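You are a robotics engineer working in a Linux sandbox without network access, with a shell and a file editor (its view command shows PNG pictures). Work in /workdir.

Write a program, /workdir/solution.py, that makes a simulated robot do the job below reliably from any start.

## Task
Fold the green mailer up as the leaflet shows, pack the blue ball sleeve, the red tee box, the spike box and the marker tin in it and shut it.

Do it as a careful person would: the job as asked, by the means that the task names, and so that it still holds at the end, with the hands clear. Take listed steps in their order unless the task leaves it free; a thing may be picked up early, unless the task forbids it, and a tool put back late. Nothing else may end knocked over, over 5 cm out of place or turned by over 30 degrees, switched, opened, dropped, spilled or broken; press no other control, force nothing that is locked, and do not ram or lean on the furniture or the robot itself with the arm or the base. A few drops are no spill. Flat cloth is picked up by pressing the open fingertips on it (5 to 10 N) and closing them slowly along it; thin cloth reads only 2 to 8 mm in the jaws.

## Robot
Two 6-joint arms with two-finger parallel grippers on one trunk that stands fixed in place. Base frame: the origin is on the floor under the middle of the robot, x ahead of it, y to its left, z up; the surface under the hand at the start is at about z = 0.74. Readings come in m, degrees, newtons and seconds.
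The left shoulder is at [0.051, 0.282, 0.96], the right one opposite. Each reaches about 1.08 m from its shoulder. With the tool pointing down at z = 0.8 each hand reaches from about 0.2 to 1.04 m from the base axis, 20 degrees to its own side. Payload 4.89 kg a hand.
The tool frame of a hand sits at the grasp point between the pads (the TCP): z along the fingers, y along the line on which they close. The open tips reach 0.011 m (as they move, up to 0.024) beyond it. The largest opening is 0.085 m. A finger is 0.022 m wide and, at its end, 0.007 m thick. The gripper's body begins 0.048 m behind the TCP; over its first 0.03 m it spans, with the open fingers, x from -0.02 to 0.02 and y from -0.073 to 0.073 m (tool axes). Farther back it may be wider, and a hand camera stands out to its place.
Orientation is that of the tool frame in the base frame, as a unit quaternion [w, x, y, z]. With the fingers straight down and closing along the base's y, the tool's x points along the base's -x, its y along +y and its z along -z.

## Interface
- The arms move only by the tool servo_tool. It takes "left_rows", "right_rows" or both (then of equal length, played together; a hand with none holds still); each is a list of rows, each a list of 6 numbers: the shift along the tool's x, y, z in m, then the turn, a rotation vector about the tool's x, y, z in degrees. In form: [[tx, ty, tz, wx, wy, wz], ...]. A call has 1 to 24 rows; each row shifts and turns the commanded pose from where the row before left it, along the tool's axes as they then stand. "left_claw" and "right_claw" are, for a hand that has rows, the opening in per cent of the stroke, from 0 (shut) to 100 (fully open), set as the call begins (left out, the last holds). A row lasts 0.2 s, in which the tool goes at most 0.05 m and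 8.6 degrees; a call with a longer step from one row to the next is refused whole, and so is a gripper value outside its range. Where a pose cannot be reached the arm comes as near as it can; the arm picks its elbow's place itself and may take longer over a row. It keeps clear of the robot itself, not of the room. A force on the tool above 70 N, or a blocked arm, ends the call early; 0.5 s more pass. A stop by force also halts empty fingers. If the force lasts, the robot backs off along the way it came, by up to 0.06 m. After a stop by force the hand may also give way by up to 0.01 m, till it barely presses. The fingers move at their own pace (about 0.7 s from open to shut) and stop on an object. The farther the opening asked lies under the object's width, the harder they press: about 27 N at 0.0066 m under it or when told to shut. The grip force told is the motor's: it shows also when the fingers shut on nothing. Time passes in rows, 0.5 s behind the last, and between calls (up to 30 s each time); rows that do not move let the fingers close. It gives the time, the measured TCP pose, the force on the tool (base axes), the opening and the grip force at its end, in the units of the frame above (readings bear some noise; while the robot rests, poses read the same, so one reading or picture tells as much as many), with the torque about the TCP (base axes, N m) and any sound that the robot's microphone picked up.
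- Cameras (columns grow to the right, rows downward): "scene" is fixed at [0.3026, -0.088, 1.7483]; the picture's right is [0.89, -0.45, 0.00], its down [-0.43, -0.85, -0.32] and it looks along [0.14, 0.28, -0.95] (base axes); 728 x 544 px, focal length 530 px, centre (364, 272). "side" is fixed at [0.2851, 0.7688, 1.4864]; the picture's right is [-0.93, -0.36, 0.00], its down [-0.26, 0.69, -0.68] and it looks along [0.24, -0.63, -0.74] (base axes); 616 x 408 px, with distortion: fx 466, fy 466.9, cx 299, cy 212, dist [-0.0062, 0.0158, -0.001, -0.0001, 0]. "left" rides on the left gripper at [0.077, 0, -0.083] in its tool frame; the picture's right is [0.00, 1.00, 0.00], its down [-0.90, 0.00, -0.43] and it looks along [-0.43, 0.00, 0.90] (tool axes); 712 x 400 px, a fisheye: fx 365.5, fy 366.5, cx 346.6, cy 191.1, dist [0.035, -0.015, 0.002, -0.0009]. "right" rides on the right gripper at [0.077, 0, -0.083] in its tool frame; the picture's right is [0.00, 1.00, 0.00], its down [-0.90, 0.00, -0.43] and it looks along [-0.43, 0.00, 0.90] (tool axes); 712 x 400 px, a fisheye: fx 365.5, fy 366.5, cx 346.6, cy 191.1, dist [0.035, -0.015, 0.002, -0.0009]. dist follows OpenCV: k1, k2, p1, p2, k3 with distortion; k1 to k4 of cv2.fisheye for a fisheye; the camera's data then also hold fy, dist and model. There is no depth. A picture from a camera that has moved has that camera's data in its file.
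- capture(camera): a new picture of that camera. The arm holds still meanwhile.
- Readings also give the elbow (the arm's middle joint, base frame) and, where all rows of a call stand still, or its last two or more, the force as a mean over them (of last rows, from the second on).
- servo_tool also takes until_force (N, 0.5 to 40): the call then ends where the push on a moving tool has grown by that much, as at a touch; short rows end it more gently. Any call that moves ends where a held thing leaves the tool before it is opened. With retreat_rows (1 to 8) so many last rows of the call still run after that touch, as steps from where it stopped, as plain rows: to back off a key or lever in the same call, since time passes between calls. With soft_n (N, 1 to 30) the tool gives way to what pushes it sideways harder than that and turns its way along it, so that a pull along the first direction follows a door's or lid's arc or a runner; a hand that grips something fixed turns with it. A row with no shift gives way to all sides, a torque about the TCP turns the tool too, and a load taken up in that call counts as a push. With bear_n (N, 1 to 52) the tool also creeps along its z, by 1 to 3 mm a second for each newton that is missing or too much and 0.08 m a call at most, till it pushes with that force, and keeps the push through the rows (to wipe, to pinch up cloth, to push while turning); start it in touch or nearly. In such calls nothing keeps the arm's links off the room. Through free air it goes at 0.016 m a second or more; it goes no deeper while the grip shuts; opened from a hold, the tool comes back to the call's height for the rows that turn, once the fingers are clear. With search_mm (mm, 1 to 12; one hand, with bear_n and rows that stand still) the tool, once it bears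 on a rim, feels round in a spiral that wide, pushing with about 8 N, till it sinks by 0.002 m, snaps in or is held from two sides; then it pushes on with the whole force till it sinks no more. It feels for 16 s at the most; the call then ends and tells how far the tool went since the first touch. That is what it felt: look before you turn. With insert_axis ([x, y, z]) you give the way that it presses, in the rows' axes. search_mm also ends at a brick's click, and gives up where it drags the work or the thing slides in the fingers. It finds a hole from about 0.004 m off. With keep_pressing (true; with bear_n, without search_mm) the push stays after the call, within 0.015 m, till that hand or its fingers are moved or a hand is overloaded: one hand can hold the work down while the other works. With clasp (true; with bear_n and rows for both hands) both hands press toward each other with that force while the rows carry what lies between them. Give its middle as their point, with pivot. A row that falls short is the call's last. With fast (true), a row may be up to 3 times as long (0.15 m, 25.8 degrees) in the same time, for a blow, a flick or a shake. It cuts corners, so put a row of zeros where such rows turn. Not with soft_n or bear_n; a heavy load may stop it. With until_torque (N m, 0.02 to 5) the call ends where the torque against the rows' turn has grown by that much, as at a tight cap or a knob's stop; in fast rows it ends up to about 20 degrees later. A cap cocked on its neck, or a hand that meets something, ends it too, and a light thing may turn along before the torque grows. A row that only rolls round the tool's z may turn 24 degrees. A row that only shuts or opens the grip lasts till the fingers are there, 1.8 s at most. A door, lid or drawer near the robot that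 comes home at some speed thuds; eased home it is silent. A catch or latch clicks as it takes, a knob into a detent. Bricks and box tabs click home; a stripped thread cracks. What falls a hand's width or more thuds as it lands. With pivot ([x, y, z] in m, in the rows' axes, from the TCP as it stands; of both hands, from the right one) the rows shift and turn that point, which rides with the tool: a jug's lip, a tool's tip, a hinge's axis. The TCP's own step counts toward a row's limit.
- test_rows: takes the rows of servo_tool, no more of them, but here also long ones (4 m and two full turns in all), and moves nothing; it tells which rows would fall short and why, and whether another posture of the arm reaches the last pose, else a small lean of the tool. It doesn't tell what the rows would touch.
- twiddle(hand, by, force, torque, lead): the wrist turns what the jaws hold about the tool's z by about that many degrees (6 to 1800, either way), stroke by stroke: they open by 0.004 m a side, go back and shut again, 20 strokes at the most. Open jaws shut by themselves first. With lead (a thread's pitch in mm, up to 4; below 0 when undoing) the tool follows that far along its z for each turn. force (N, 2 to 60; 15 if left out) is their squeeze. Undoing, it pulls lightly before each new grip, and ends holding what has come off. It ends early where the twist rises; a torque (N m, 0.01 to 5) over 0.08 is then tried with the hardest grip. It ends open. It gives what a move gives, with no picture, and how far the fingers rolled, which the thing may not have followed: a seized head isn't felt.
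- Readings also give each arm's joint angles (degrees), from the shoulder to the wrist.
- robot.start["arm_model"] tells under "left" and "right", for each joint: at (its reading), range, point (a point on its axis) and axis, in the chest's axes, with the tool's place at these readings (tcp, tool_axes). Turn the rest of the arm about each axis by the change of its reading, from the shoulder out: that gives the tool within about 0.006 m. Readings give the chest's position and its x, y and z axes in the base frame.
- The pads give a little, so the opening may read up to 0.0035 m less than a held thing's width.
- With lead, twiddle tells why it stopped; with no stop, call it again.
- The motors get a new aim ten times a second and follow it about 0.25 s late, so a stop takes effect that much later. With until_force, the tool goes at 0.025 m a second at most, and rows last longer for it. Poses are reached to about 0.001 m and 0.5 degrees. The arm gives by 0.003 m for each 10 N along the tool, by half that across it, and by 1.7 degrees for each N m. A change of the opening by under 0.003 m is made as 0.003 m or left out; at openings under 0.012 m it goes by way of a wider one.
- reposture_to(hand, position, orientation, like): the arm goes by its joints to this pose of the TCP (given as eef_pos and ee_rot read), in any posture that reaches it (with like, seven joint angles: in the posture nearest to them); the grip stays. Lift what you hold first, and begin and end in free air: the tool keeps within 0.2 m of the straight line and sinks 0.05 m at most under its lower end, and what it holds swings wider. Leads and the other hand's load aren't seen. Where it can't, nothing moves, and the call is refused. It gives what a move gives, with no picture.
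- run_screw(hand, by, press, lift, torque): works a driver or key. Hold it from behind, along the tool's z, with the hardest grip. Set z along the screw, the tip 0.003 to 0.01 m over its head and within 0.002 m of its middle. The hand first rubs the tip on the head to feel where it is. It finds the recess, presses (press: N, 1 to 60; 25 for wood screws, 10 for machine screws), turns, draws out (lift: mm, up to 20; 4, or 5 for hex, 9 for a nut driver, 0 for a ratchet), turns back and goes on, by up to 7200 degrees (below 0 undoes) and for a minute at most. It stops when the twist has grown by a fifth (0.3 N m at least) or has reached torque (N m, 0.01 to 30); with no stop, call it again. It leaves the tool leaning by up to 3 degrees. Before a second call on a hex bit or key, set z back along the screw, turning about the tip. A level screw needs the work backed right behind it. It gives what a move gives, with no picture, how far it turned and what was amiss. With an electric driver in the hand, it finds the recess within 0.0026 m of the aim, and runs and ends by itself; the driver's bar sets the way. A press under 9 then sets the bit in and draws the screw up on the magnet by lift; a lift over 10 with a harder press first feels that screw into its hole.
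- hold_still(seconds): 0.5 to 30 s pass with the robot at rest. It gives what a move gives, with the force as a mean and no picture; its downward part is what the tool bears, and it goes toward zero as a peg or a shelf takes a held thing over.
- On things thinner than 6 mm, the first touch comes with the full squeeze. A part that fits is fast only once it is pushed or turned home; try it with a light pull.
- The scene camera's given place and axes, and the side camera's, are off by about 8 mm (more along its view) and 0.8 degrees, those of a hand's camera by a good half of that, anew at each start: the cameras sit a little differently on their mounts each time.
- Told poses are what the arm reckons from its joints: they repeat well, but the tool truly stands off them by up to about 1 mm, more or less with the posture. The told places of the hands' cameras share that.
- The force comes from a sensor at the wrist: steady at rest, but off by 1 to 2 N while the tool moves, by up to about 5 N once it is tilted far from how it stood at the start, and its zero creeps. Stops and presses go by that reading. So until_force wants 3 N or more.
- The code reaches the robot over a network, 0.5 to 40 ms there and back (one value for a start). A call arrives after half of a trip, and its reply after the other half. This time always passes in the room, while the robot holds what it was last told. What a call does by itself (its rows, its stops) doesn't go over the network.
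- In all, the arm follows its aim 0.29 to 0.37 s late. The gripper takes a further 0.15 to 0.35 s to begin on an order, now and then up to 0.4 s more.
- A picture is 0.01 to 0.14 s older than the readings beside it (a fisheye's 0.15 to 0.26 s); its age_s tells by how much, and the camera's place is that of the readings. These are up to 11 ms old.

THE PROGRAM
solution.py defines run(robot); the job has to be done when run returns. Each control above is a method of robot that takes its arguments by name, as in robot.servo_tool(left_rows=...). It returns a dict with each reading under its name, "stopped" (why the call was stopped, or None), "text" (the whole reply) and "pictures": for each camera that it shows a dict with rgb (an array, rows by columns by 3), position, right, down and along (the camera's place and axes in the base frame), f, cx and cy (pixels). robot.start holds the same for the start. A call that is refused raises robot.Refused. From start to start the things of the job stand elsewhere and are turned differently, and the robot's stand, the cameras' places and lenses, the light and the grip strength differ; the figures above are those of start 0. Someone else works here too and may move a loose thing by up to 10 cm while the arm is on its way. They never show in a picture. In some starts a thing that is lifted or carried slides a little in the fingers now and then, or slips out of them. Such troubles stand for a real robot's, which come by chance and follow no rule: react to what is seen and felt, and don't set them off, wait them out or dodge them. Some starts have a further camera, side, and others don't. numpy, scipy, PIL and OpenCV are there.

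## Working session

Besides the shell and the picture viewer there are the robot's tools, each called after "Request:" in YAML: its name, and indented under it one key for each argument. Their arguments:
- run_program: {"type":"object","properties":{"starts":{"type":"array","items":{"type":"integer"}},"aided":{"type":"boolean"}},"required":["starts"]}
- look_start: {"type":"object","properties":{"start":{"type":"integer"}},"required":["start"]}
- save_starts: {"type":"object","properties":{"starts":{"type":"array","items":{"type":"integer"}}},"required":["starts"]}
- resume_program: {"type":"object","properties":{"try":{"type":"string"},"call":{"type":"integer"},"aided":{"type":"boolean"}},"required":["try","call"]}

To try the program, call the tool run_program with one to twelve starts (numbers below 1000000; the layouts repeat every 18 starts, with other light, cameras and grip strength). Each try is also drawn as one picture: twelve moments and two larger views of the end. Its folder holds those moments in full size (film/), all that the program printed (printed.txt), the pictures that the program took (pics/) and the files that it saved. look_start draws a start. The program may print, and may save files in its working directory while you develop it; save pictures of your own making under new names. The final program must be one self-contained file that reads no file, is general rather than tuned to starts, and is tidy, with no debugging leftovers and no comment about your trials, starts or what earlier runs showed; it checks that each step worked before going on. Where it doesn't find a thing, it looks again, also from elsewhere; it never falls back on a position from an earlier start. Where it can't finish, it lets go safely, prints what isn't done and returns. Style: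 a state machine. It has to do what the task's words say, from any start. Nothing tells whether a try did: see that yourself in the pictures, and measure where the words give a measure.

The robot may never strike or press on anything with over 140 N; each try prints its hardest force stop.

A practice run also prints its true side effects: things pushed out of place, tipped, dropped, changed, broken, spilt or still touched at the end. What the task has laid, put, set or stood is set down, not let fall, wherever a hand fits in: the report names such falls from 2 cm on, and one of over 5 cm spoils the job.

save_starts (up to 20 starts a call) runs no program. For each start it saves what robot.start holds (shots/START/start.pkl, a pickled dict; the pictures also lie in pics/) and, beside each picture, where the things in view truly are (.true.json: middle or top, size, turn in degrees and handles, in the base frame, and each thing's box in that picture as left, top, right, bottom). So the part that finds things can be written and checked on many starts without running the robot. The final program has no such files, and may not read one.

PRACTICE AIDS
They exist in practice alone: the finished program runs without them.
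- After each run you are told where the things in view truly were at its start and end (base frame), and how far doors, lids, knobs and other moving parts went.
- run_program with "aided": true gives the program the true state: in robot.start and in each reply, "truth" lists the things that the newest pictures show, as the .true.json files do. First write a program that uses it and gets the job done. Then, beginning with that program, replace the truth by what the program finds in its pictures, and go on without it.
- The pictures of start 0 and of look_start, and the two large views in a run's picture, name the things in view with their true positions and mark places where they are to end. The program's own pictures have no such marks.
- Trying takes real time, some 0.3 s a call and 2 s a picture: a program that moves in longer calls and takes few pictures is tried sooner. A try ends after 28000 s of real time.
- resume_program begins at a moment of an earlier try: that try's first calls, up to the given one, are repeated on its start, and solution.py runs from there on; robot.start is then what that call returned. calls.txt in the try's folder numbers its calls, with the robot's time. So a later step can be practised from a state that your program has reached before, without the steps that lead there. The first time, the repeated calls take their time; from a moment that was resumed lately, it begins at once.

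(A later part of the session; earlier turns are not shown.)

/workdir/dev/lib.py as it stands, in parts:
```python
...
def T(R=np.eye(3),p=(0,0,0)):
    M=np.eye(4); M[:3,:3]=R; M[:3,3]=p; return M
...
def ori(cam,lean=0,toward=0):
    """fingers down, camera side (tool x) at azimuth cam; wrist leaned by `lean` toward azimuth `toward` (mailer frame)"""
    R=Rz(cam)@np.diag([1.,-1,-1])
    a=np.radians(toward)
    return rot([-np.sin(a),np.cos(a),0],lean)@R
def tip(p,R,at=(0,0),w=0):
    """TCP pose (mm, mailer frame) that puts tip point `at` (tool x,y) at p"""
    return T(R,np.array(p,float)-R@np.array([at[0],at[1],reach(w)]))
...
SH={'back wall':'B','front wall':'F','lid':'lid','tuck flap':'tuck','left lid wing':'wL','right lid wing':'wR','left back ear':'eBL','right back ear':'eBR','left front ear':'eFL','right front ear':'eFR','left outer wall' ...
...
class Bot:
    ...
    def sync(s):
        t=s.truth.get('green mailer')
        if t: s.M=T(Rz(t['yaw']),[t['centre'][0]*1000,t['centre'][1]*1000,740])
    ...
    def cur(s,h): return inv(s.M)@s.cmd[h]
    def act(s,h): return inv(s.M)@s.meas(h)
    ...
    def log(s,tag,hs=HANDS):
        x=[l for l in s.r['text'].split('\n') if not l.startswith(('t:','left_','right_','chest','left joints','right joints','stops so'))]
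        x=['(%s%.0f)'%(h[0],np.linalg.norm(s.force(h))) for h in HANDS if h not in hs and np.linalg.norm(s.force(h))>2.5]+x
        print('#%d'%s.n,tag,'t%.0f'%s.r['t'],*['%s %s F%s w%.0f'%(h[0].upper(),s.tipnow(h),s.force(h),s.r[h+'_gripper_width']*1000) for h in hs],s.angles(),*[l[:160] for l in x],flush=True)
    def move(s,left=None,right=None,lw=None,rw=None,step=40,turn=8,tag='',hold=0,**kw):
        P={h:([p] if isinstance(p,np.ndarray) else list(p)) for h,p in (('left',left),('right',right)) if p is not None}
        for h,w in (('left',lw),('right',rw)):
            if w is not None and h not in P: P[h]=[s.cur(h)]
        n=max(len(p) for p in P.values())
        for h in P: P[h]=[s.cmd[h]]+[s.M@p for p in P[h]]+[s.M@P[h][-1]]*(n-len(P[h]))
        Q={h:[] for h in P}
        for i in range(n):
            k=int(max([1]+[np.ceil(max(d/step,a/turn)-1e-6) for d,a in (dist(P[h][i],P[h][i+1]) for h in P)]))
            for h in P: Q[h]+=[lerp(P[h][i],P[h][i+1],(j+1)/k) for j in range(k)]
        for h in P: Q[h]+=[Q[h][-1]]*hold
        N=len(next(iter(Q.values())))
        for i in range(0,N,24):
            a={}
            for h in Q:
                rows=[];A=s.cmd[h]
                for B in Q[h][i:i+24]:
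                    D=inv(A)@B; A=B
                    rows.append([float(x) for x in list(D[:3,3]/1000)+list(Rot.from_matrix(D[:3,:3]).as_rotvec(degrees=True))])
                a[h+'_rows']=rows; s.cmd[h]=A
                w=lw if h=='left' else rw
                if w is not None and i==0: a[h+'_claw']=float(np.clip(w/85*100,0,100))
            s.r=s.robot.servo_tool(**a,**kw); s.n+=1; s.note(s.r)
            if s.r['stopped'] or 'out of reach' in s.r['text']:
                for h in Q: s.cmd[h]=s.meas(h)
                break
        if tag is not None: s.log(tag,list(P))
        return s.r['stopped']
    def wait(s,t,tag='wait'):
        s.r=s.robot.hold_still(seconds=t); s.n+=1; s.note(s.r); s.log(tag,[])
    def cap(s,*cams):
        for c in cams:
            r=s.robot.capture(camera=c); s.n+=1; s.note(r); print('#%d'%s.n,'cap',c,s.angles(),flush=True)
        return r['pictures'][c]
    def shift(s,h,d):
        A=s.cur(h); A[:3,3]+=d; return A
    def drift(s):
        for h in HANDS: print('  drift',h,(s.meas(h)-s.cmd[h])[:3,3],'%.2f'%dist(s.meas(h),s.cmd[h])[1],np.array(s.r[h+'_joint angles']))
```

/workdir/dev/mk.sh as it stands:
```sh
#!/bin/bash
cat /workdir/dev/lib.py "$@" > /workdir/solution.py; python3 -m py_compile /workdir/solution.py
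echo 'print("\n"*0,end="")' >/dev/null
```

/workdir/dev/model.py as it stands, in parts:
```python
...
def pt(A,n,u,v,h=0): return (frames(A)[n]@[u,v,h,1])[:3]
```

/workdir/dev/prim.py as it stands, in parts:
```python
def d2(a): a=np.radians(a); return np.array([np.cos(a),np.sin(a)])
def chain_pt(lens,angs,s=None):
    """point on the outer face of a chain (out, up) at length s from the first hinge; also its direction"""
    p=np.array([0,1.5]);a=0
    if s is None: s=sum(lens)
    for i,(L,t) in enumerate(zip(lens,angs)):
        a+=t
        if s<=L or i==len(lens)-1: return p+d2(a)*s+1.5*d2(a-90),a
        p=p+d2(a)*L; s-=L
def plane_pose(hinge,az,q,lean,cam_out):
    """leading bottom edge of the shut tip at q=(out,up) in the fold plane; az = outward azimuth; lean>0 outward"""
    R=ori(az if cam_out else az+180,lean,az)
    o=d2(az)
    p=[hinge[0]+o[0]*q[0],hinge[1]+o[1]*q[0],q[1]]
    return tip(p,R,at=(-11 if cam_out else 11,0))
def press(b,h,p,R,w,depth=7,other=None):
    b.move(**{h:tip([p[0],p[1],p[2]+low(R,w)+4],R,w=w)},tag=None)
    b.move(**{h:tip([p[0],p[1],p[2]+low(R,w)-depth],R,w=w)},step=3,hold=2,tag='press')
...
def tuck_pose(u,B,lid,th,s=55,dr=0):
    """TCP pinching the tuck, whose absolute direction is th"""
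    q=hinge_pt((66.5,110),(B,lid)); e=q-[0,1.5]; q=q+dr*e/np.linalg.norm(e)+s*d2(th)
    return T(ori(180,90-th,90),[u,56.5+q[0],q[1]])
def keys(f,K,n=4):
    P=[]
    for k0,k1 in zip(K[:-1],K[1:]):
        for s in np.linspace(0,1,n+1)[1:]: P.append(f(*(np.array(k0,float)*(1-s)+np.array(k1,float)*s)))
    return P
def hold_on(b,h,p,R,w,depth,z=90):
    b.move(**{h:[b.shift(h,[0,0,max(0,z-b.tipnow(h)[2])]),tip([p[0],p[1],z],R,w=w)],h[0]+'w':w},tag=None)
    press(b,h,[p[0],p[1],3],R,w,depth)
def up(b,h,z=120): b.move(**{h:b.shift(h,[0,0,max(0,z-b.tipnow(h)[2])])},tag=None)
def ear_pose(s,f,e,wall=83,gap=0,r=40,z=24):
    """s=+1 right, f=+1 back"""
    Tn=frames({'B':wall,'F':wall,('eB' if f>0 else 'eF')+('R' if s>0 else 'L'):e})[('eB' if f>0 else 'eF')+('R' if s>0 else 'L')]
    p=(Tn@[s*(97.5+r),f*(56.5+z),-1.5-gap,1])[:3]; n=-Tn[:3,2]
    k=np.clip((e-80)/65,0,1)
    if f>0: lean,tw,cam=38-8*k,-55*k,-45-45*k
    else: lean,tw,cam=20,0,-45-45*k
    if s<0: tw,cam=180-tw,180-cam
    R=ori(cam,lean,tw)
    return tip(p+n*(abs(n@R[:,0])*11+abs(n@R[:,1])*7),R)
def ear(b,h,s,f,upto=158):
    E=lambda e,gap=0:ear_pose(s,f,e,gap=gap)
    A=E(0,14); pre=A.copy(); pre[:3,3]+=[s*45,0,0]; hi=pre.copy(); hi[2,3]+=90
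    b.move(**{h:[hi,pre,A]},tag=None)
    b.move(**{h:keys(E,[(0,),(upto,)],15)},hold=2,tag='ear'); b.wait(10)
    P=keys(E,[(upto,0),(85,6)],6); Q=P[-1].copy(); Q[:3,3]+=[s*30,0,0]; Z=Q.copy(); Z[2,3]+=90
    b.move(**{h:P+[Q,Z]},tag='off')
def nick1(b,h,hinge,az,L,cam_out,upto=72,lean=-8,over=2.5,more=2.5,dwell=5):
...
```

Request:
resume_program:
  try: "020_start4"
  call: 87
  aided: true

```text
start 4: the program ran to its end; ended at 322 s after 43 calls; force stops 0; side effects: prize box is still touched; picture: runs/022_start4/film.png
truly, at the start (base frame, m): green mailer middle [0.429, 0.252, 0.741], turned -90.0 degrees; blue ball sleeve middle [0.549, -0.045, 0.772], turned -19.0 degrees; green mailer inside top [0.433, 0.252, 0.743], turned -90.0 degrees; red tee box middle [0.524, -0.119, 0.76], turned -19.0 degrees; spike box middle [0.457, -0.178, 0.762], turned -19.0 degrees; marker tin middle [0.543, -0.207, 0.759], turned -19.0 degrees; prize goods board middle [0.524, -0.119, 0.744], turned -19.0 degrees; green mailer back wall middle [0.519, 0.252, 0.741], turned to -0.0 degrees (shut 90.0, open 0.0); green mailer right back ear middle [0.518, 0.13, 0.741], turned to 0.0 degrees (shut 90.0, open 0.0); green mailer lid middle [0.608, 0.253, 0.741], turned to -0.0 degrees (shut 90.0, open 0.0); green mailer right lid wing middle [0.608, 0.138, 0.741], turned to 0.0 degrees (shut 90.0, open 0.0); green mailer right outer wall middle [0.43, 0.118, 0.741], turned to -0.0 degrees (shut 90.0, open 0.0); green mailer right wall top middle [0.43, 0.081, 0.741], turned to 0.0 degrees (shut 90.0, open 0.0); green mailer left back ear middle [0.517, 0.375, 0.741], turned to 0.0 degrees (shut 90.0, open 0.0); green mailer tuck flap middle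 [0.692, 0.253, 0.741], turned to -0.0 degrees (shut 90.0, open 0.0); green mailer right inner wall middle [0.43, 0.044, 0.741], turned to 0.0 degrees (shut 90.0, open 0.0)
truly, at the end (base frame, m): green mailer middle [0.437, 0.252, 0.741], turned -83.0 degrees; blue ball sleeve middle [0.549, -0.045, 0.772], turned -19.0 degrees; green mailer inside top [0.441, 0.252, 0.743], turned -83.0 degrees; red tee box middle [0.524, -0.119, 0.76], turned -19.0 degrees; spike box middle [0.457, -0.178, 0.762], turned -19.0 degrees; marker tin middle [0.543, -0.207, 0.759], turned -19.0 degrees; green mailer left inner wall middle [0.423, 0.364, 0.817], turned to 67.9 degrees (shut 90.0, open 0.0); green mailer right front ear middle [0.414, 0.151, 0.777], turned to 90.6 degrees (shut 90.0, open 0.0); green mailer right back ear middle [0.487, 0.159, 0.777], turned to 88.4 degrees (shut 90.0, open 0.0); green mailer front wall middle [0.376, 0.244, 0.774], turned to 81.2 degrees (shut 90.0, open 0.0); green mailer left lid wing middle [0.498, 0.375, 0.862], turned to 0.1 degrees (shut 90.0, open 0.0); green mailer left wall top middle [0.419, 0.393, 0.798], turned to 30.5 degrees (shut 90.0, open 0.0); green mailer back wall middle [0.499, 0.26, 0.775], turned to 80.2 degrees (shut 90.0, open 0.0); green mailer right outer wall middle [0.455, 0.118, 0.742], turned to 0.1 degrees (shut 90.0, open 0.0); green mailer left front ear middle [0.389, 0.344, 0.777], turned to 88.8 degrees (shut 90.0, open 0.0); green mailer left back ear middle [0.462, 0.354, 0.777], turned to 87.7 degrees (shut 90.0, open 0.0)
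truly, parts that move: green mailer back wall turns from 90 (shut) to 0 (open) degrees: -0 at the start, -0 to 80.4 on the way, 80.2 at the end; green mailer right back ear turns from 90 (shut) to 0 (open) degrees: 0 at the start, 0 to 88.4 on the way, 88.4 at the end; green mailer lid turns from 90 (shut) to 0 (open) degrees: -0 at the start, -0 to 1.3 on the way, 1.2 at the end; green mailer right lid wing turns from 90 (shut) to 0 (open) degrees: 0 at the start, 0 to 0.1 on the way, 0.1 at the end; green mailer right outer wall turns from 90 (shut) to 0 (open) degrees: -0 at the start, -0 to 0.1 on the way, 0.1 at the end; green mailer right wall top turns from 90 (shut) to 0 (open) degrees: 0 at the start, -0.5 to 0 on the way, -0.5 at the end; green mailer left back ear turns from 90 (shut) to 0 (open) degrees: 0 at the start, 0 to 108.1 on the way, 87.7 at the end; green mailer tuck flap turns from 90 (shut) to 0 (open) degrees: -0 at the start, -0.4 to -0 on the way, -0.4 at the end
 iL=53 | 0 0 1 y0 t0 (r19)
#11 p1b t274 L [-66.4  -1.6  96. ] F[-0.9  1.2  1.5] w0 oL=90 | 0 0 1 y0 t0 (r19)
#12 wait t280 | 0 0 1 y0 t0 (r19)
#13 p1c t282 L [-191.7   -1.4   89.8] F[2.2 0.3 1.2] w0 oL=49 tL=1 iL=29 | 0 0 1 y0 t0 (r19)
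#15 (48, 0, 30, 25, 0) t285 L [-163.5   -1.2   62.6] F[ 1.2  0.9 -1.1] w0 | 0 0 1 y0 t0 (r19)
#16 (70, 2, 35, 15, 0) t287 L [-134.5   -0.9   79.6] F[ 0.4  0.1 -0.6] w0 oL=71 | 0 0 1 y0 t0 (r19)
#17 (91, 4, 38, 5, 0) t288 L [-103.3   -0.9   84.3] F[-0.3  0.6  0.5] w0 eBL=94 eFL=95 oL=91 tL=5 iL=33 | 0 0 1 y0 t0 (r19)
#18 (93, 25, 42, -5, 0) t290 L [-95.1  -1.1  82.2] F[-3.3 -0.9  3.8] w0 eBL=107 eFL=112 oL=93 tL=14 iL=49 | 0 0 1 y0 t0 (r18)
#19 (93, 45, 42, -12, 0) t291 L [-91.7  -0.8  79.3] F[-2.6 -0.2  5.8] w0 tL=25 iL=56 | 0 0 1 y0 t0 (r19)
#20 (92, 65, 42, -18, 0) t292 L [-90.4  -0.9  74.2] F[-0.4 -0.1  6.3] w0 eBL=101 eFL=103 tL=44 iL=58 | 0 0 1 y0 t0 (r19)
#21 cap side | 0 0 1 y0 t0
#22 wait t296 | 0 0 1 y0 t0 (l6) (r19)
#23 p2off t298 L [-187.9   -1.3   68.5] F[ 1.1 -0.2  1.3] w0 eBL=90 oL=52 tL=23 iL=32 | 0 0 1 y0 t0 (r19)
#25 at t303 L [-192.2   -1.4  106. ] F[ 0.6 -0.4  0.1] w71 | 0 0 1 y0 t0 (r18)
#26 (50, 28, 30, 42, 0) t305 L [-175.9   -1.1   99.9] F[0.7 0.1 0. ] w71 oL=54 | 0 0 1 y0 t0 (r18)
#27 (70, 40, 42, 42, 0) t306 L [-126.6   -1.3   92.6] F[0.1 0.9 0.9] w71 eFL=91 oL=76 tL=32 iL=42 | 0 0 1 y0 t0 (r18)
#28 (90, 50, 48, 42, 0) t308 L [-88.4  -1.5  69.2] F[ 0.3 -0.1  2.4] w71 eBL=92 oL=91 tL=43 iL=54 | 0 0 1 y0 t0 (r19)
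#29 (92, 70, 48, 42, 0) t309 L [-88.9  -1.5  51.7] F[1.7 1.9 2.4] w71 tL=50 iL=67 | 0 0 1 y0 t0 (r19)
#30 (92, 88, 50, 42, 0) t310 L [-97.4  -1.7  37.7] F[1.6 0.8 2.4] w71 eBL=90 tL=56 iL=80 | 0 0 1 y0 t0 (r18)
#31 (91, 88, 60, 42, 0) t312 L [-104.    -1.7   34. ] F[2.7 0.5 0.9] w71 oL=88 iL=89 | 0 0 1 y0 t0 (r18)
#32 cap side | 0 0 1 y0 t0
#33 sq44 t314 L [-93.2  -1.2  32.9] F[1.6 0.4 1.8] w44 tL=53 iL=95 | 0 0 1 y0 t0 (r18)
#34 sq34 t315 L [-92.9  -1.6  30. ] F[2.2 0.2 1.9] w34 iL=102 | 0 0 1 y0 t0 (r18)
#35 sq22 t316 L [-93.9  -1.8  26. ] F[3.4 0.2 0.3] w23 eFL=90 iL=112 | 0 0 1 y0 t0 (r18)
#36 sq13 t317 L [-95.6  -2.   24.9] F[ 2.3 -1.1  2.4] w14 oL=90 iL=120 | -1 0 1 y0 t0 (r18)
#37 shut t319 L [-97.9  -1.8  24.3] F[-1.1 -2.3  3.2] w9 tL=58 iL=122 | -1 0 1 y0 t0 (r18)
#38 cap side | -1 0 1 y0 t0
#39 open t321 L [-96.8  -1.6  24.1] F[ 1.8 -0.8  1.3] w30 tL=49 iL=116 | -1 0 1 y0 t0 (r18)
#41 cap side eBL=88 tL=30 iL=68 | -1 0 1 y0 t0
#42 cap scene | -1 0 1 y0 t0
#43 cap left | -1 0 1 y0 t0
```

```bash
cd /workdir/dev; head -11 ../runs/022_start4/printed.txt | cut -c1-150; cat > e11.py <<'EOF'
def run(robot):
    b=Bot(robot); b.watch=['tL','iL']; h='left'; s=-1
    b.log('start')
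    for k in range(8):
        b.move(left=b.shift('left',[0,0,-2.5]),hold=2,tag='down%d'%k)
        if k in (3,7): b.cap('side')
    b.move(left=b.shift('left',[0,0,8]),hold=2,tag='relax')
    b.move(lw=40,hold=4,tag='open')
    up(b,h,100)
    b.cap('side','scene','left')
EOF
./mk.sh model.py prim.py e11.py
```

```text
#0 start t252 L [-58.2 -17.1 279.7] F[ 1.4 -0.2  0. ] w0 R [ 49.9 -10.1   6.7] F[0.5 0.7 0. ] w0 B=80 F=82 eBR=88 eFR=91 tL? iL? | 0 0 1 y0 t0 taken
#3 press t256 R [44.1  0.   4.4] F[ 3.8 -3.6 19. ] w0 eBL=89 eFL=91 tL? iL? | 0 1 1 y0 t0
#4 go t258 L [-257.2   -1.2  111.5] F[0.7 0.  0.5] w0 tL? | 0 0 1 y0 t0 (r20)
#6 edge t262 L [-251.    -1.3    1.5] F[-6.1 -1.1  3. ] w0 | 0 0 1 y0 t0 (r20)
#7 lift t266 L [-215.    -1.6   55.7] F[-2.2  0.2  2.8] w0 tL=13 iL=52 | 0 0 1 y0 t0 (r19)
#8 free t267 L [-261.    -1.3   63.3] F[ 1.1 -0.   1. ] w0 tL=0 iL=22 | 0 0 1 y0 t0 (r19)
#10 p1a t271 L [-177.1   -1.6   83.1] F[-0.5 -0.3  0.8] w0 oL=26 tL=13 iL=53 | 0 0 1 y0 t0 (r19)
#11 p1b t274 L [-66.4  -1.6  96. ] F[-0.9  1.2  1.5] w0 oL=90 | 0 0 1 y0 t0 (r19)
#12 wait t280 | 0 0 1 y0 t0 (r19)
#13 p1c t282 L [-191.7   -1.4   89.8] F[2.2 0.3 1.2] w0 oL=49 tL=1 iL=29 | 0 0 1 y0 t0 (r19)
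#15 (48, 0, 30, 25, 0) t285 L [-163.5   -1.2   62.6] F[ 1.2  0.9 -1.1] w0 | 0 0 1 y0 t0 (r19)
```

Request:
resume_program:
  try: "022_start4"
  call: 124
  aided: true

```text
start 4: the program ran to its end; ended at 334 s after 16 calls; force stops 0; side effects: prize box is still touched; picture: runs/023_start4/film.png
truly, at the start (base frame, m): green mailer middle [0.429, 0.252, 0.741], turned -90.0 degrees; blue ball sleeve middle [0.549, -0.045, 0.772], turned -19.0 degrees; green mailer inside top [0.433, 0.252, 0.743], turned -90.0 degrees; red tee box middle [0.524, -0.119, 0.76], turned -19.0 degrees; spike box middle [0.457, -0.178, 0.762], turned -19.0 degrees; marker tin middle [0.543, -0.207, 0.759], turned -19.0 degrees; prize goods board middle [0.524, -0.119, 0.744], turned -19.0 degrees; green mailer back wall middle [0.519, 0.252, 0.741], turned to -0.0 degrees (shut 90.0, open 0.0); green mailer right back ear middle [0.518, 0.13, 0.741], turned to 0.0 degrees (shut 90.0, open 0.0); green mailer lid middle [0.608, 0.253, 0.741], turned to -0.0 degrees (shut 90.0, open 0.0); green mailer right lid wing middle [0.608, 0.138, 0.741], turned to 0.0 degrees (shut 90.0, open 0.0); green mailer right outer wall middle [0.43, 0.118, 0.741], turned to -0.0 degrees (shut 90.0, open 0.0); green mailer right wall top middle [0.43, 0.081, 0.741], turned to 0.0 degrees (shut 90.0, open 0.0); green mailer left back ear middle [0.517, 0.375, 0.741], turned to 0.0 degrees (shut 90.0, open 0.0); green mailer tuck flap middle [0.692, 0.253, 0.741], turned to -0.0 degrees (shut 90.0, open 0.0); green mailer right inner wall middle [0.43, 0.044, 0.741], turned to 0.0 degrees (shut 90.0, open 0.0)
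truly, at the end (base frame, m): green mailer middle [0.437, 0.251, 0.741], turned -82.0 degrees; blue ball sleeve middle [0.549, -0.045, 0.772], turned -19.0 degrees; green mailer inside top [0.441, 0.252, 0.743], turned -82.0 degrees; red tee box middle [0.524, -0.119, 0.76], turned -19.0 degrees; spike box middle [0.457, -0.178, 0.762], turned -19.0 degrees; marker tin middle [0.543, -0.207, 0.759], turned -19.0 degrees; green mailer left inner wall middle [0.422, 0.362, 0.814], turned to 70.1 degrees (shut 90.0, open 0.0); green mailer right front ear middle [0.414, 0.15, 0.777], turned to 90.6 degrees (shut 90.0, open 0.0); green mailer right back ear middle [0.487, 0.159, 0.777], turned to 88.3 degrees (shut 90.0, open 0.0); green mailer front wall middle [0.376, 0.243, 0.774], turned to 81.4 degrees (shut 90.0, open 0.0); green mailer left wall top middle [0.418, 0.392, 0.798], turned to 35.0 degrees (shut 90.0, open 0.0); green mailer left lid wing middle [0.497, 0.375, 0.862], turned to 0.1 degrees (shut 90.0, open 0.0); green mailer back wall middle [0.499, 0.26, 0.775], turned to 80.2 degrees (shut 90.0, open 0.0); green mailer right outer wall middle [0.455, 0.118, 0.742], turned to 0.1 degrees (shut 90.0, open 0.0); green mailer left front ear middle [0.388, 0.344, 0.777], turned to 87.6 degrees (shut 90.0, open 0.0); green mailer left back ear middle [0.461, 0.354, 0.777], turned to 87.1 degrees (shut 90.0, open 0.0)
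truly, parts that move: green mailer back wall turns from 90 (shut) to 0 (open) degrees: -0 at the start, -0 to 81.4 on the way, 80.2 at the end; green mailer right back ear turns from 90 (shut) to 0 (open) degrees: 0 at the start, 0 to 88.4 on the way, 88.3 at the end; green mailer lid turns from 90 (shut) to 0 (open) degrees: -0 at the start, -0 to 1.3 on the way, 1.2 at the end; green mailer right lid wing turns from 90 (shut) to 0 (open) degrees: 0 at the start, 0 to 0.1 on the way, 0.1 at the end; green mailer right outer wall turns from 90 (shut) to 0 (open) degrees: -0 at the start, -0 to 0.1 on the way, 0.1 at the end; green mailer right wall top turns from 90 (shut) to 0 (open) degrees: 0 at the start, -0.5 to 0 on the way, -0.5 at the end; green mailer left back ear turns from 90 (shut) to 0 (open) degrees: 0 at the start, 0 to 108.1 on the way, 87.1 at the end; green mailer tuck flap turns from 90 (shut) to 0 (open) degrees: -0 at the start, -0.4 to -0 on the way, -0.4 at the end
#0 start t319 L [-97.   -1.8  24.4] F[-1.1 -2.3  3.2] w9 R [44.7  0.   4.4] F[ 1.  -1.4 18.1] w0 B=80 F=81 eBL=90 eBR=88 eFL=90 eFR=91 oL=90 tL=58 iL=122 | 0 0 1 y0 t0
#1 down0 t320 L [-97.   -1.7  24.3] F[-2.9 -1.8  8.9] w9 | 0 0 1 y0 t0 (r18)
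#2 down1 t321 L [-97.   -1.7  24.2] F[-2.9 -4.2 17.6] w9 tL=60 iL=120 | 1 -0 1 y0 t0 (r18)
#3 down2 t322 L [-96.9  -1.6  23.7] F[-2.9 -4.7 22.1] w9 | 1 -0 1 y0 t0 (r18)
#4 down3 t324 L [-97.   -1.1  21.1] F[-1.7 -2.2 22.2] w9 | 1 -0 1 y0 t0 (r18)
#5 cap side | 1 -0 1 y0 t0
#6 down4 t325 L [-96.9  -0.8  18.7] F[-1.7 -2.3 22.8] w9 | 1 -0 1 y0 t0 (r18)
#7 down5 t326 L [-97.1  -0.5  16.7] F[-1.5 -1.9 23.4] w9 tL=61 iL=118 | 1 -0 1 y0 t0 (r18)
#8 down6 t328 L [-97.1  -0.2  12.8] F[-2.3  0.7 19.5] w9 | 1 -0 1 y0 t0 (r18)
#9 down7 t329 L [-96.9  -0.3  10.5] F[-2.2  0.8 19.6] w9 | 1 -0 1 y0 t0 (r18)
#10 cap side | 1 -0 1 y0 t0
#11 relax t331 L [-96.8  -1.1  10.7] F[-1.   1.4  0.6] w9 | 1 -0 2 y1 t0 (r19)
#12 open t333 L [-95.8  -1.8  12.8] F[1.4 0.7 0.3] w40 tL=53 iL=110 | 1 -0 1 y1 t0 (r19)
#14 cap side eBL=87 eFL=88 tL=35 iL=70 | 1 -0 1 y1 t0
#15 cap scene | 1 -0 1 y1 t0
#16 cap left | 1 -0 1 y1 t0
```

```bash
cd /workdir/dev; python3 - <<'EOF'
s=open('prim.py').read()
s=s.replace("def ear_pose(s,f,e,wall=83,gap=0,r=40,z=24):","def ear_pose(s,f,e,wall=88,gap=0,r=40,z=24):")
s=s.replace("A=E(0,14); pre","A=E(-20,14); pre").replace("keys(E,[(0,),(upto,)],15)","keys(E,[(-20,),(upto,)],17)")
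open('prim.py','w').write(s)
s=open('lib.py').read()
s=s.replace("""            if s.r['stopped'] or 'out of reach' in s.r['text']:
""","""            if s.r['stopped'] or 'out of reach' in s.r['text']:
                print('   STOP',s.n,s.r['stopped'])
""")
open('lib.py','w').write(s)
EOF
cat > e12.py <<'EOF'
def run(robot):
    b=Bot(robot)
    H=(20,-56.5)
    b.move(right=plane_pose(H,-90,[72,80],-8,True),left=tip([10,45,90],ori(135,35,135)),lw=0,rw=0,tag='go')
    press(b,'left',[20,45,3],ori(135,35,135),0,12)
    H=(28,-56.5)
    nick1(b,'right',H,-90,65,True,upto=60,dwell=0)
    def FP(a,s,lean): return plane_pose(H,-90,chain_pt([65],[a],s)[0],lean,True)
    def FE(a,drop): return plane_pose(H,-90,chain_pt([65],[a],65)[0]-[0,drop],0,True)
    b.move(right=[plane_pose(H,-90,[68,12],0,True)],tag='re')
    b.move(right=keys(FE,[(25,16),(90,14)],8)+keys(FP,[(90,51,0),(154,53,0)],8),hold=2,tag='F'); b.wait(12)
    b.move(right=keys(FP,[(154,53,0),(76,56,5)],7),tag='back')
    up(b,'right',130);up(b,'left',130); b.sync()
    R2=ori(-45,35,-45)
    b.move(left=plane_pose((-20,233),90,[67,130],-8,False),right=tip([-10,160,130],R2),tag='go')
    press(b,'right',[-10,160,3],R2,0,12)
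    nick1(b,'left',(-20,233),90,60,False,upto=58,dwell=0)
    RR=ori(0,10,0); V=ori(180); u=-10; w=70
    b.move(right=[b.shift('right',[0,0,110]),tip([195,0,120],RR,w=85)],rw=85,left=[b.shift('left',[0,0,30]),tip([u,296-w/2,80],V,w=w)],lw=w,tag='go')
    press(b,'right',[195,0,3],RR,85,9); b.sync()
    b.move(left=[tip([u,296-w/2,10],V,w=w)],tag='down')
    f=lambda a,dz:tip([u,233+60*np.cos(np.radians(a))+1.5-w/2,1.5+60*np.sin(np.radians(a))-dz],V,w=w)
    b.move(left=keys(f,[(20,12),(25,17),(85,25)],5),step=8,hold=1,tag='raise')
    b.move(left=tuck_pose(u,0,0,90),lw=0,hold=5,tag='pinch')
    TP=lambda *a,**k:tuck_pose(u,*a,**k)
    b.move(left=keys(TP,[(0,0,90),(15,6,90),(60,8,92),(105,6,95),(138,6,105)],5),hold=1,tag='swing')
    up(b,'right',120)
    RP=ori(0,15,0)
    WP=lambda a,gap=0:tip(pt({'B':a},'B',55,56.5+52,-1.5-gap),RP,at=(-11,7))
    Z=WP(135); Z[2,3]+=70
    b.move(right=[Z,WP(135,8)],rw=0,tag='over')
    b.move(right=keys(WP,[(135,8),(153,0)],5),left=keys(TP,[(138,6,105),(146,-3,110)],5),hold=2,tag='Bpress'); b.wait(12)
    b.move(right=keys(WP,[(153,0),(135,8)],3)+[Z],tag='off')
    b.move(right=tip([195,0,120],RR,w=85),rw=85,tag=None); b.sync()
    press(b,'right',[195,0,3],RR,85,9)
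    b.move(left=keys(TP,[(146,-3,110),(90,2,105),(90,0,90)],6),hold=2,tag='d')
    b.move(lw=50,hold=4,tag='open')
    b.move(left=b.shift('left',[0,0,60]),tag='up')
    b.cap('side'); b.sync()
    b.move(left=[b.shift('left',[-170,0,0])],lw=0,tag=None)
    ear(b,'left',-1,1); ear(b,'left',-1,-1)
    up(b,'right',120)
    hold_on(b,'left',[-195,0],ori(180,10,180),85,9); b.sync()
    b.move(rw=0,tag=None)
    ear(b,'right',1,1); ear(b,'right',1,-1)
    R=ori(0); P=lambda v,z:tip([20,v,z],R)
    b.move(right=[P(-100,110),P(-100,52)],tag=None)
    b.move(right=P(-58-7+1.5,52),step=8,hold=1,tag='F up')
    b.move(right=[P(-100,52),P(-100,110),P(-100,280),P(140,280),P(140,215)],tag='F off')
    b.move(right=P(58+7-25,215),step=12,hold=1,tag='B up')
    b.move(right=[P(120,215),P(120,280),tip([150,-20,280],R)],tag='B off')
    b.cap('side')
    b.drift()
EOF
./mk.sh model.py prim.py e12.py
```

```text
(no output)
```

Request:
run_program:
  starts: [4]
  aided: true

```text
start 4: the program ran to its end; ended at 217 s after 67 calls; force stops 0; side effects: prize box left inner is still touched; picture: runs/024_start4/film.png
truly, at the start (base frame, m): green mailer middle [0.429, 0.252, 0.741], turned -90.0 degrees; blue ball sleeve middle [0.549, -0.045, 0.772], turned -19.0 degrees; green mailer inside top [0.433, 0.252, 0.743], turned -90.0 degrees; red tee box middle [0.524, -0.119, 0.76], turned -19.0 degrees; spike box middle [0.457, -0.178, 0.762], turned -19.0 degrees; marker tin middle [0.543, -0.207, 0.759], turned -19.0 degrees; prize goods board middle [0.524, -0.119, 0.744], turned -19.0 degrees; green mailer back wall middle [0.519, 0.252, 0.741], turned to -0.0 degrees (shut 90.0, open 0.0); green mailer right back ear middle [0.518,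 0.13, 0.741], turned to 0.0 degrees (shut 90.0, open 0.0); green mailer lid middle [0.608, 0.253, 0.741], turned to -0.0 degrees (shut 90.0, open 0.0); green mailer right lid wing middle [0.608, 0.138, 0.741], turned to 0.0 degrees (shut 90.0, open 0.0); green mailer right outer wall middle [0.43, 0.118, 0.741], turned to -0.0 degrees (shut 90.0, open 0.0); green mailer right wall top middle [0.43, 0.081, 0.741], turned to 0.0 degrees (shut 90.0, open 0.0); green mailer left back ear middle [0.517, 0.375, 0.741], turned to 0.0 degrees (shut 90.0, open 0.0); green mailer tuck flap middle [0.692, 0.253, 0.741], turned to -0.0 degrees (shut 90.0, open 0.0); green mailer right inner wall middle [0.43, 0.044, 0.741], turned to 0.0 degrees (shut 90.0, open 0.0)
truly, at the end (base frame, m): green mailer middle [0.431, 0.252, 0.742], turned -89.0 degrees; blue ball sleeve middle [0.549, -0.045, 0.772], turned -19.0 degrees; green mailer inside top [0.435, 0.252, 0.743], turned -89.0 degrees; red tee box middle [0.524, -0.119, 0.76], turned -19.0 degrees; spike box middle [0.457, -0.178, 0.762], turned -19.0 degrees; marker tin middle [0.543, -0.207, 0.759], turned -19.0 degrees; green mailer left inner wall middle [0.429, 0.46, 0.741], turned to 0.4 degrees (shut 90.0, open 0.0); green mailer left wall top middle [0.429, 0.423, 0.741], turned to -0.4 degrees (shut 90.0, open 0.0); green mailer left outer wall middle [0.429, 0.386, 0.741], turned to -0.0 degrees (shut 90.0, open 0.0); green mailer left front ear middle [0.341, 0.374, 0.745], turned to -0.0 degrees (shut 90.0, open 0.0); green mailer left back ear middle [0.518, 0.375, 0.742], turned to 0.1 degrees (shut 90.0, open 0.0); green mailer left lid wing middle [0.608, 0.368, 0.742], turned to 0.1 degrees (shut 90.0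, open 0.0); green mailer front wall middle [0.341, 0.251, 0.746], turned to 7.0 degrees (shut 90.0, open 0.0); green mailer back wall middle [0.521, 0.253, 0.742], turned to -0.0 degrees (shut 90.0, open 0.0); green mailer lid middle [0.609, 0.254, 0.741], turned to 0.0 degrees (shut 90.0, open 0.0); green mailer right outer wall middle [0.432, 0.117, 0.742], turned to 0.0 degrees (shut 90.0, open 0.0)
truly, parts that move: green mailer back wall turns from 90 (shut) to 0 (open) degrees: -0 at the start, -0 to 0.2 on the way, -0 at the end; green mailer right back ear turns from 90 (shut) to 0 (open) degrees: 0 at the start, 0 to 0.1 on the way, 0.1 at the end; green mailer lid turns from 90 (shut) to 0 (open) degrees: -0 at the start, -0.1 to -0 on the way, 0 at the end; green mailer right lid wing turns from 90 (shut) to 0 (open) degrees: 0 at the start, 0 to 0.1 on the way, 0.1 at the end; green mailer right outer wall turns from 90 (shut) to 0 (open) degrees: -0 at the start, -0 to 0.7 on the way, 0 at the end; green mailer right wall top turns from 90 (shut) to 0 (open) degrees: 0 at the start, -0.4 to 0 on the way, -0.4 at the end; green mailer left back ear turns from 90 (shut) to 0 (open) degrees: 0 at the start, 0 to 0.1 on the way, 0.1 at the end; green mailer tuck flap turns from 90 (shut) to 0 (open) degrees: -0 at the start, -0 to 1.2 on the way, 0.1 at the end
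20.  313.9  57.6] F[ 1.6 -0.3 -0.2] w0 | -0 -1 2 y0 t0 (r19)
#21 go t61 L [-10.  261.3  79.8] F[1.7 0.4 0.6] w70 R [195.2   0.1 119.5] F[-0.2  1.  -0.3] w85 | -0 -1 2 y0 t0
#23 press t64 R [194.3   0.7   4.8] F[ 3.9 -4.5 21.3] w86 | -0 -1 2 y0 t0
#24 down t66 L [-10.5 261.2  10.9] F[ 0.6 -0.1  0.6] w70 | -0 0 2 y0 t0 (r22)
#25 raise t69 L [-10.5 204.6  37. ] F[0.6 0.9 0.4] w70 | -0 0 2 y0 t0 (r22)
#26 pinch t71 L [-10.  232.8  33. ] F[ 0.8 -0.5  0.6] w0 | -0 0 2 y0 t0 (r22)
#27 swing t76 L [-10.8 -90.7 141.5] F[ 1.3 -0.7  0.4] w0 | -0 0 2 y0 t0 (r22)
#29 over t79 R [65.1 33.4 41.9] F[ 0.1  0.3 -0.3] w0 | -0 0 2 y0 t0
#30 Bpress t81 L [-10.4 -96.9 134.6] F[ 0.9 -0.5 -0.1] w0 R [65.1 18.1 22.9] F[-0.5  0.3 -0.1] w0 | -0 0 2 y0 t0
#31 wait t94 | -0 0 2 y0 t0
#32 off t95 R [ 65.5  28.3 105.6] F[-0.1  0.6 -1.1] w0 | -0 0 2 y0 t0
#35 press t100 R [194.5   1.1   4.6] F[ 3.3 -5.  23.6] w86 | -0 0 2 y0 t0
#36 d t103 L [-10.4  55.7 209.8] F[ 0.4 -0.3 -0.2] w0 | 0 1 2 y0 t0 (r24)
#37 open t106 L [-10.5  55.5 212.9] F[ 0.3 -0.1  0.1] w50 | 0 1 2 y0 t0 (r24)
#38 up t107 L [-10.8  55.8 272.8] F[ 1.5 -0.2  0.7] w50 | 0 1 2 y0 t0 (r24)
#39 cap side | 0 1 2 y0 t0
#42 ear t116 L [-65.9  30.8  26.7] F[ 1.  -0.3 -0.5] w0 | -0 0 2 y0 t0 (r24)
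#43 wait t127 | -0 0 2 y0 t0 (r24)
#44 off t130 L [-148.9   18.8  117.9] F[ 1.2  1.  -0.4] w0 | -0 0 2 y0 t0 (r24)
#46 ear t137 L [-66.7 -29.3  27.5] F[ 0.5  1.2 -0.6] w0 | -0 0 2 y0 t0 (r23)
#47 wait t148 | -0 0 2 y0 t0 (r23)
#48 off t151 L [-151.6  -19.4  117.8] F[ 0.5  0.6 -0.2] w0 | -0 0 2 y0 t0 (r23)
#52 press t159 L [-196.     0.7    4.4] F[ 6.6 -0.6 23.1] w86 | -0 0 2 y0 t0
#55 ear t168 R [65.4 30.8 25.4] F[ 1.1  1.3 -1.2] w0 | -0 0 2 y0 t0 (l24)
#56 wait t178 | -0 0 2 y0 t0 (l23)
#57 off t183 R [148.5  20.4 115.3] F[ 0.4  0.4 -1.6] w0 | -0 0 2 y0 t0 (l24)
#59 ear t190 R [ 65.5 -27.7  25.3] F[ 0.8  0.4 -0.7] w0 | -0 0 2 y0 t0 (l23)
#60 wait t200 | -0 0 2 y0 t0 (l23)
#61 off t204 R [150.5 -17.8 115.3] F[ 0.5  0.3 -1. ] w0 | -0 0 2 y0 t0 (l23)
#63 F up t208 R [ 20.  -61.8  50.9] F[ 0.2 -0.6  0.2] w0 | -0 0 2 y0 t0 (l23)
#64 F off t212 R [ 21.2 141.5 214.4] F[0.3 0.4 0.1] w0 | -0 0 2 y0 t0 (l23)
#65 B up t214 R [ 20.   41.1 214.1] F[0.3 0.5 0. ] w0 | -0 0 2 y0 t0 (l23)
#66 B off t217 R [150.9 -19.6 279. ] F[ 0.   0.1 -0.5] w0 | -0 0 2 y0 t0 (l22)
#67 cap side | -0 0 2 y0 t0
  drift left [0.6 1.3 8.2] 0.48 [ -31.9   15.6    0.   144.2  154.9   81.7 -121.5]
  drift right [ 0.3 -1.  -1. ] 0.36 [ 43.5  18.    0.   83.8 102.   90.  -47.4]
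```

```bash
cd /workdir; cat $(ls -d runs/* | tail -1)/printed.txt | cut -c1-190 | head -34
```

```text
#1 go t4 L [10.  44.7 90.4] F[0.8 1.6 0.7] w0 R [  20.2 -138.6   80.9] F[-0.1 -0.2 -0.1] w0 | 0 0 1 y-0 t0
#3 press t8 L [19.6 45.7  8.7] F[-0.1 -2.8 35.3] w0 | 0 0 1 y-0 t0
#5 edge t11 R [  28.2 -133.6    1.5] F[ -0.4 -10.2   3.8] w0 | 0 0 1 y-0 t0 (l34)
#6 lift t16 R [ 28.2 -98.7  53.6] F[ 0.1 -0.3 -0.2] w0 F=7 | 0 2 2 y1 t0 (l34)
#7 free t16 R [  28.9 -142.3   61.8] F[-0.6  0.3 -0.4] w0 | 0 2 2 y1 t0 (l33)
#8 re t18 R [  28.3 -135.    12. ] F[ 0.7  0.5 -0.3] w0 | 0 2 2 y1 t0 (l34)
#9 F t22 R [ 28.3 -19.9  25.8] F[0.3 0.1 0.2] w0 | 0 2 2 y1 t0 (l34)
#10 wait t34 | 0 2 2 y1 t0 (l34)
#11 back t36 R [ 28.7 -82.2  54.2] F[-0.2  1.1 -0.3] w0 | 0 2 2 y1 t0 (l34)
#14 go t45 L [-20.2 310.6 131.7] F[ 0.5 -0.7  0.2] w0 R [ -9.8 160.  130.5] F[ 0.3  1.6 -1.4] w0 | -0 0 1 y0 t0
#16 press t48 R [ -9.9 160.5   8.8] F[ 4.4 -1.8 17.3] w0 | -0 0 2 y0 t0
#18 edge t52 L [-20.6 304.6   3.1] F[1.6 7.9 0. ] w0 | -0 0 2 y0 t0 (r18)
#19 lift t56 L [-20.7 274.6  49.6] F[ 0.6  0.3 -0.5] w0 | -0 -1 2 y0 t0 (r18)
#20 free t57 L [-20.  313.9  57.6] F[ 1.6 -0.3 -0.2] w0 | -0 -1 2 y0 t0 (r19)
#21 go t61 L [-10.  261.3  79.8] F[1.7 0.4 0.6] w70 R [195.2   0.1 119.5] F[-0.2  1.  -0.3] w85 | -0 -1 2 y0 t0
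#23 press t64 R [194.3   0.7   4.8] F[ 3.9 -4.5 21.3] w86 | -0 -1 2 y0 t0
#24 down t66 L [-10.5 261.2  10.9] F[ 0.6 -0.1  0.6] w70 | -0 0 2 y0 t0 (r22)
#25 raise t69 L [-10.5 204.6  37. ] F[0.6 0.9 0.4] w70 | -0 0 2 y0 t0 (r22)
#26 pinch t71 L [-10.  232.8  33. ] F[ 0.8 -0.5  0.6] w0 | -0 0 2 y0 t0 (r22)
#27 swing t76 L [-10.8 -90.7 141.5] F[ 1.3 -0.7  0.4] w0 | -0 0 2 y0 t0 (r22)
#29 over t79 R [65.1 33.4 41.9] F[ 0.1  0.3 -0.3] w0 | -0 0 2 y0 t0
#30 Bpress t81 L [-10.4 -96.9 134.6] F[ 0.9 -0.5 -0.1] w0 R [65.1 18.1 22.9] F[-0.5  0.3 -0.1] w0 | -0 0 2 y0 t0
#31 wait t94 | -0 0 2 y0 t0
#32 off t95 R [ 65.5  28.3 105.6] F[-0.1  0.6 -1.1] w0 | -0 0 2 y0 t0
#35 press t100 R [194.5   1.1   4.6] F[ 3.3 -5.  23.6] w86 | -0 0 2 y0 t0
#36 d t103 L [-10.4  55.7 209.8] F[ 0.4 -0.3 -0.2] w0 | 0 1 2 y0 t0 (r24)
#37 open t106 L [-10.5  55.5 212.9] F[ 0.3 -0.1  0.1] w50 | 0 1 2 y0 t0 (r24)
#38 up t107 L [-10.8  55.8 272.8] F[ 1.5 -0.2  0.7] w50 | 0 1 2 y0 t0 (r24)
#39 cap side | 0 1 2 y0 t0
#42 ear t116 L [-65.9  30.8  26.7] F[ 1.  -0.3 -0.5] w0 | -0 0 2 y0 t0 (r24)
#43 wait t127 | -0 0 2 y0 t0 (r24)
#44 off t130 L [-148.9   18.8  117.9] F[ 1.2  1.  -0.4] w0 | -0 0 2 y0 t0 (r24)
#46 ear t137 L [-66.7 -29.3  27.5] F[ 0.5  1.2 -0.6] w0 | -0 0 2 y0 t0 (r23)
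#47 wait t148 | -0 0 2 y0 t0 (r23)
```

```bash
cd /workdir/runs; for d in 012* 015* 018* 019* 020* 021* 022* 023* 024*; do echo $d $(stat -c %y $d/solution.py | cut -c12-19) $(stat -c %y $d/film.png | cut -c12-19) $(stat -c %w $d | cut -c12-19) $(tail -1 $d/calls.txt); done; ls -la --time-style=full-iso ../dev/e*.py | cut -c30-; nproc; uptime
```

```text
012_start4 20:47:21 00:00:00 20:47:21 65 132.9 s capture
015_start4 21:00:55 00:00:00 21:00:55 68 203.2 s capture
018_start4 21:25:14 00:00:00 21:25:14 98 250.7 s capture
019_start4 21:31:30 00:00:00 21:31:30 102 259.4 s capture
020_start4 21:36:50 00:00:00 21:36:50 87 251.5 s capture
021_start4 21:40:05 00:00:00 21:40:05 127 319.0 s capture
022_start4 21:45:00 00:00:00 21:45:00 130 322.0 s capture
023_start4 21:49:11 00:00:00 21:49:11 140 334.3 s capture
024_start4 22:00:55 00:00:00 22:00:55 67 216.7 s capture
 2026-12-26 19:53:04.252952725 +0000 ../dev/e1.py
 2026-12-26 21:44:43.658810559 +0000 ../dev/e10.py
 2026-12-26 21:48:48.850251255 +0000 ../dev/e11.py
 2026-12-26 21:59:32.645624272 +0000 ../dev/e12.py
 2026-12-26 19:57:10.490413568 +0000 ../dev/e2.py
 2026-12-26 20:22:15.369523310 +0000 ../dev/e3.py
 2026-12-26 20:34:54.440621747 +0000 ../dev/e4.py
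 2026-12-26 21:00:11.768276846 +0000 ../dev/e5.py
 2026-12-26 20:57:52.808672125 +0000 ../dev/e6.py
 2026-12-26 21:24:57.517754159 +0000 ../dev/e7.py
 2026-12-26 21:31:06.335714586 +0000 ../dev/e8.py
 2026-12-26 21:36:36.150194427 +0000 ../dev/e9.py
 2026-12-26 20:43:18.888791289 +0000 ../dev/ear_search.py
2
 22:10:33 up  2:33,  0 users,  load average: 0.00, 0.00, 0.00
```

```bash
cd /workdir/dev; cat >> prim.py <<'EOF'
def need(b,name,lo,hi=999):
    for n,k in SH.items():
        if k==name:
            v=b.truth['green mailer '+n]['now']
            if not lo<=v<=hi: raise SystemExit('FAILED %s=%.0f'%(name,v))
def nick2(b,h,hinge,az,L,cam_out,upto=60,lean=-8,N=9,n=12):
    P=lambda q:plane_pose(hinge,az,np.array(q,float),lean,cam_out)
    b.move(**{h:[P([L+7,30]),P([L+7,4]),P([L+5,-0.3])]},tag=None)
    ax=P([0,0])[:3,:3].T@np.append(-d2(az),0)
    kw=dict(bear_n=N,insert_axis=[float(x) for x in ax])
    b.move(**{h:[P([L+2,-0.3]),P([L,-0.3])]},hold=3,tag='edge',**kw)
    b.drift()
    d=(b.act(h)-b.cur(h))[:3,3]; print(d)
    f=lambda a:P(np.array([0,1.5])+L*d2(a)+1.8*d2(a-90))
    b.move(**{h:keys(f,[(0,),(upto,)],n)},tag='lift',**kw)
    b.drift()
    q=np.array([0,1.5])+(L+12)*d2(upto-6)
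    b.move(**{h:[P(q),P([L+12,q[1]])]},tag='free')
    b.drift()
EOF
cat > e13.py <<'EOF'
def run(robot):
    b=Bot(robot)
    H=(20,-56.5)
    b.move(right=plane_pose(H,-90,[72,80],-8,True),left=tip([10,45,90],ori(135,35,135)),lw=0,rw=0,tag='go')
    press(b,'left',[20,45,3],ori(135,35,135),0,12)
    H=(28,-56.5)
    nick2(b,'right',H,-90,65,True)
    print(b.r['text'])
EOF
./mk.sh model.py prim.py e13.py
```

```text
(no output)
```

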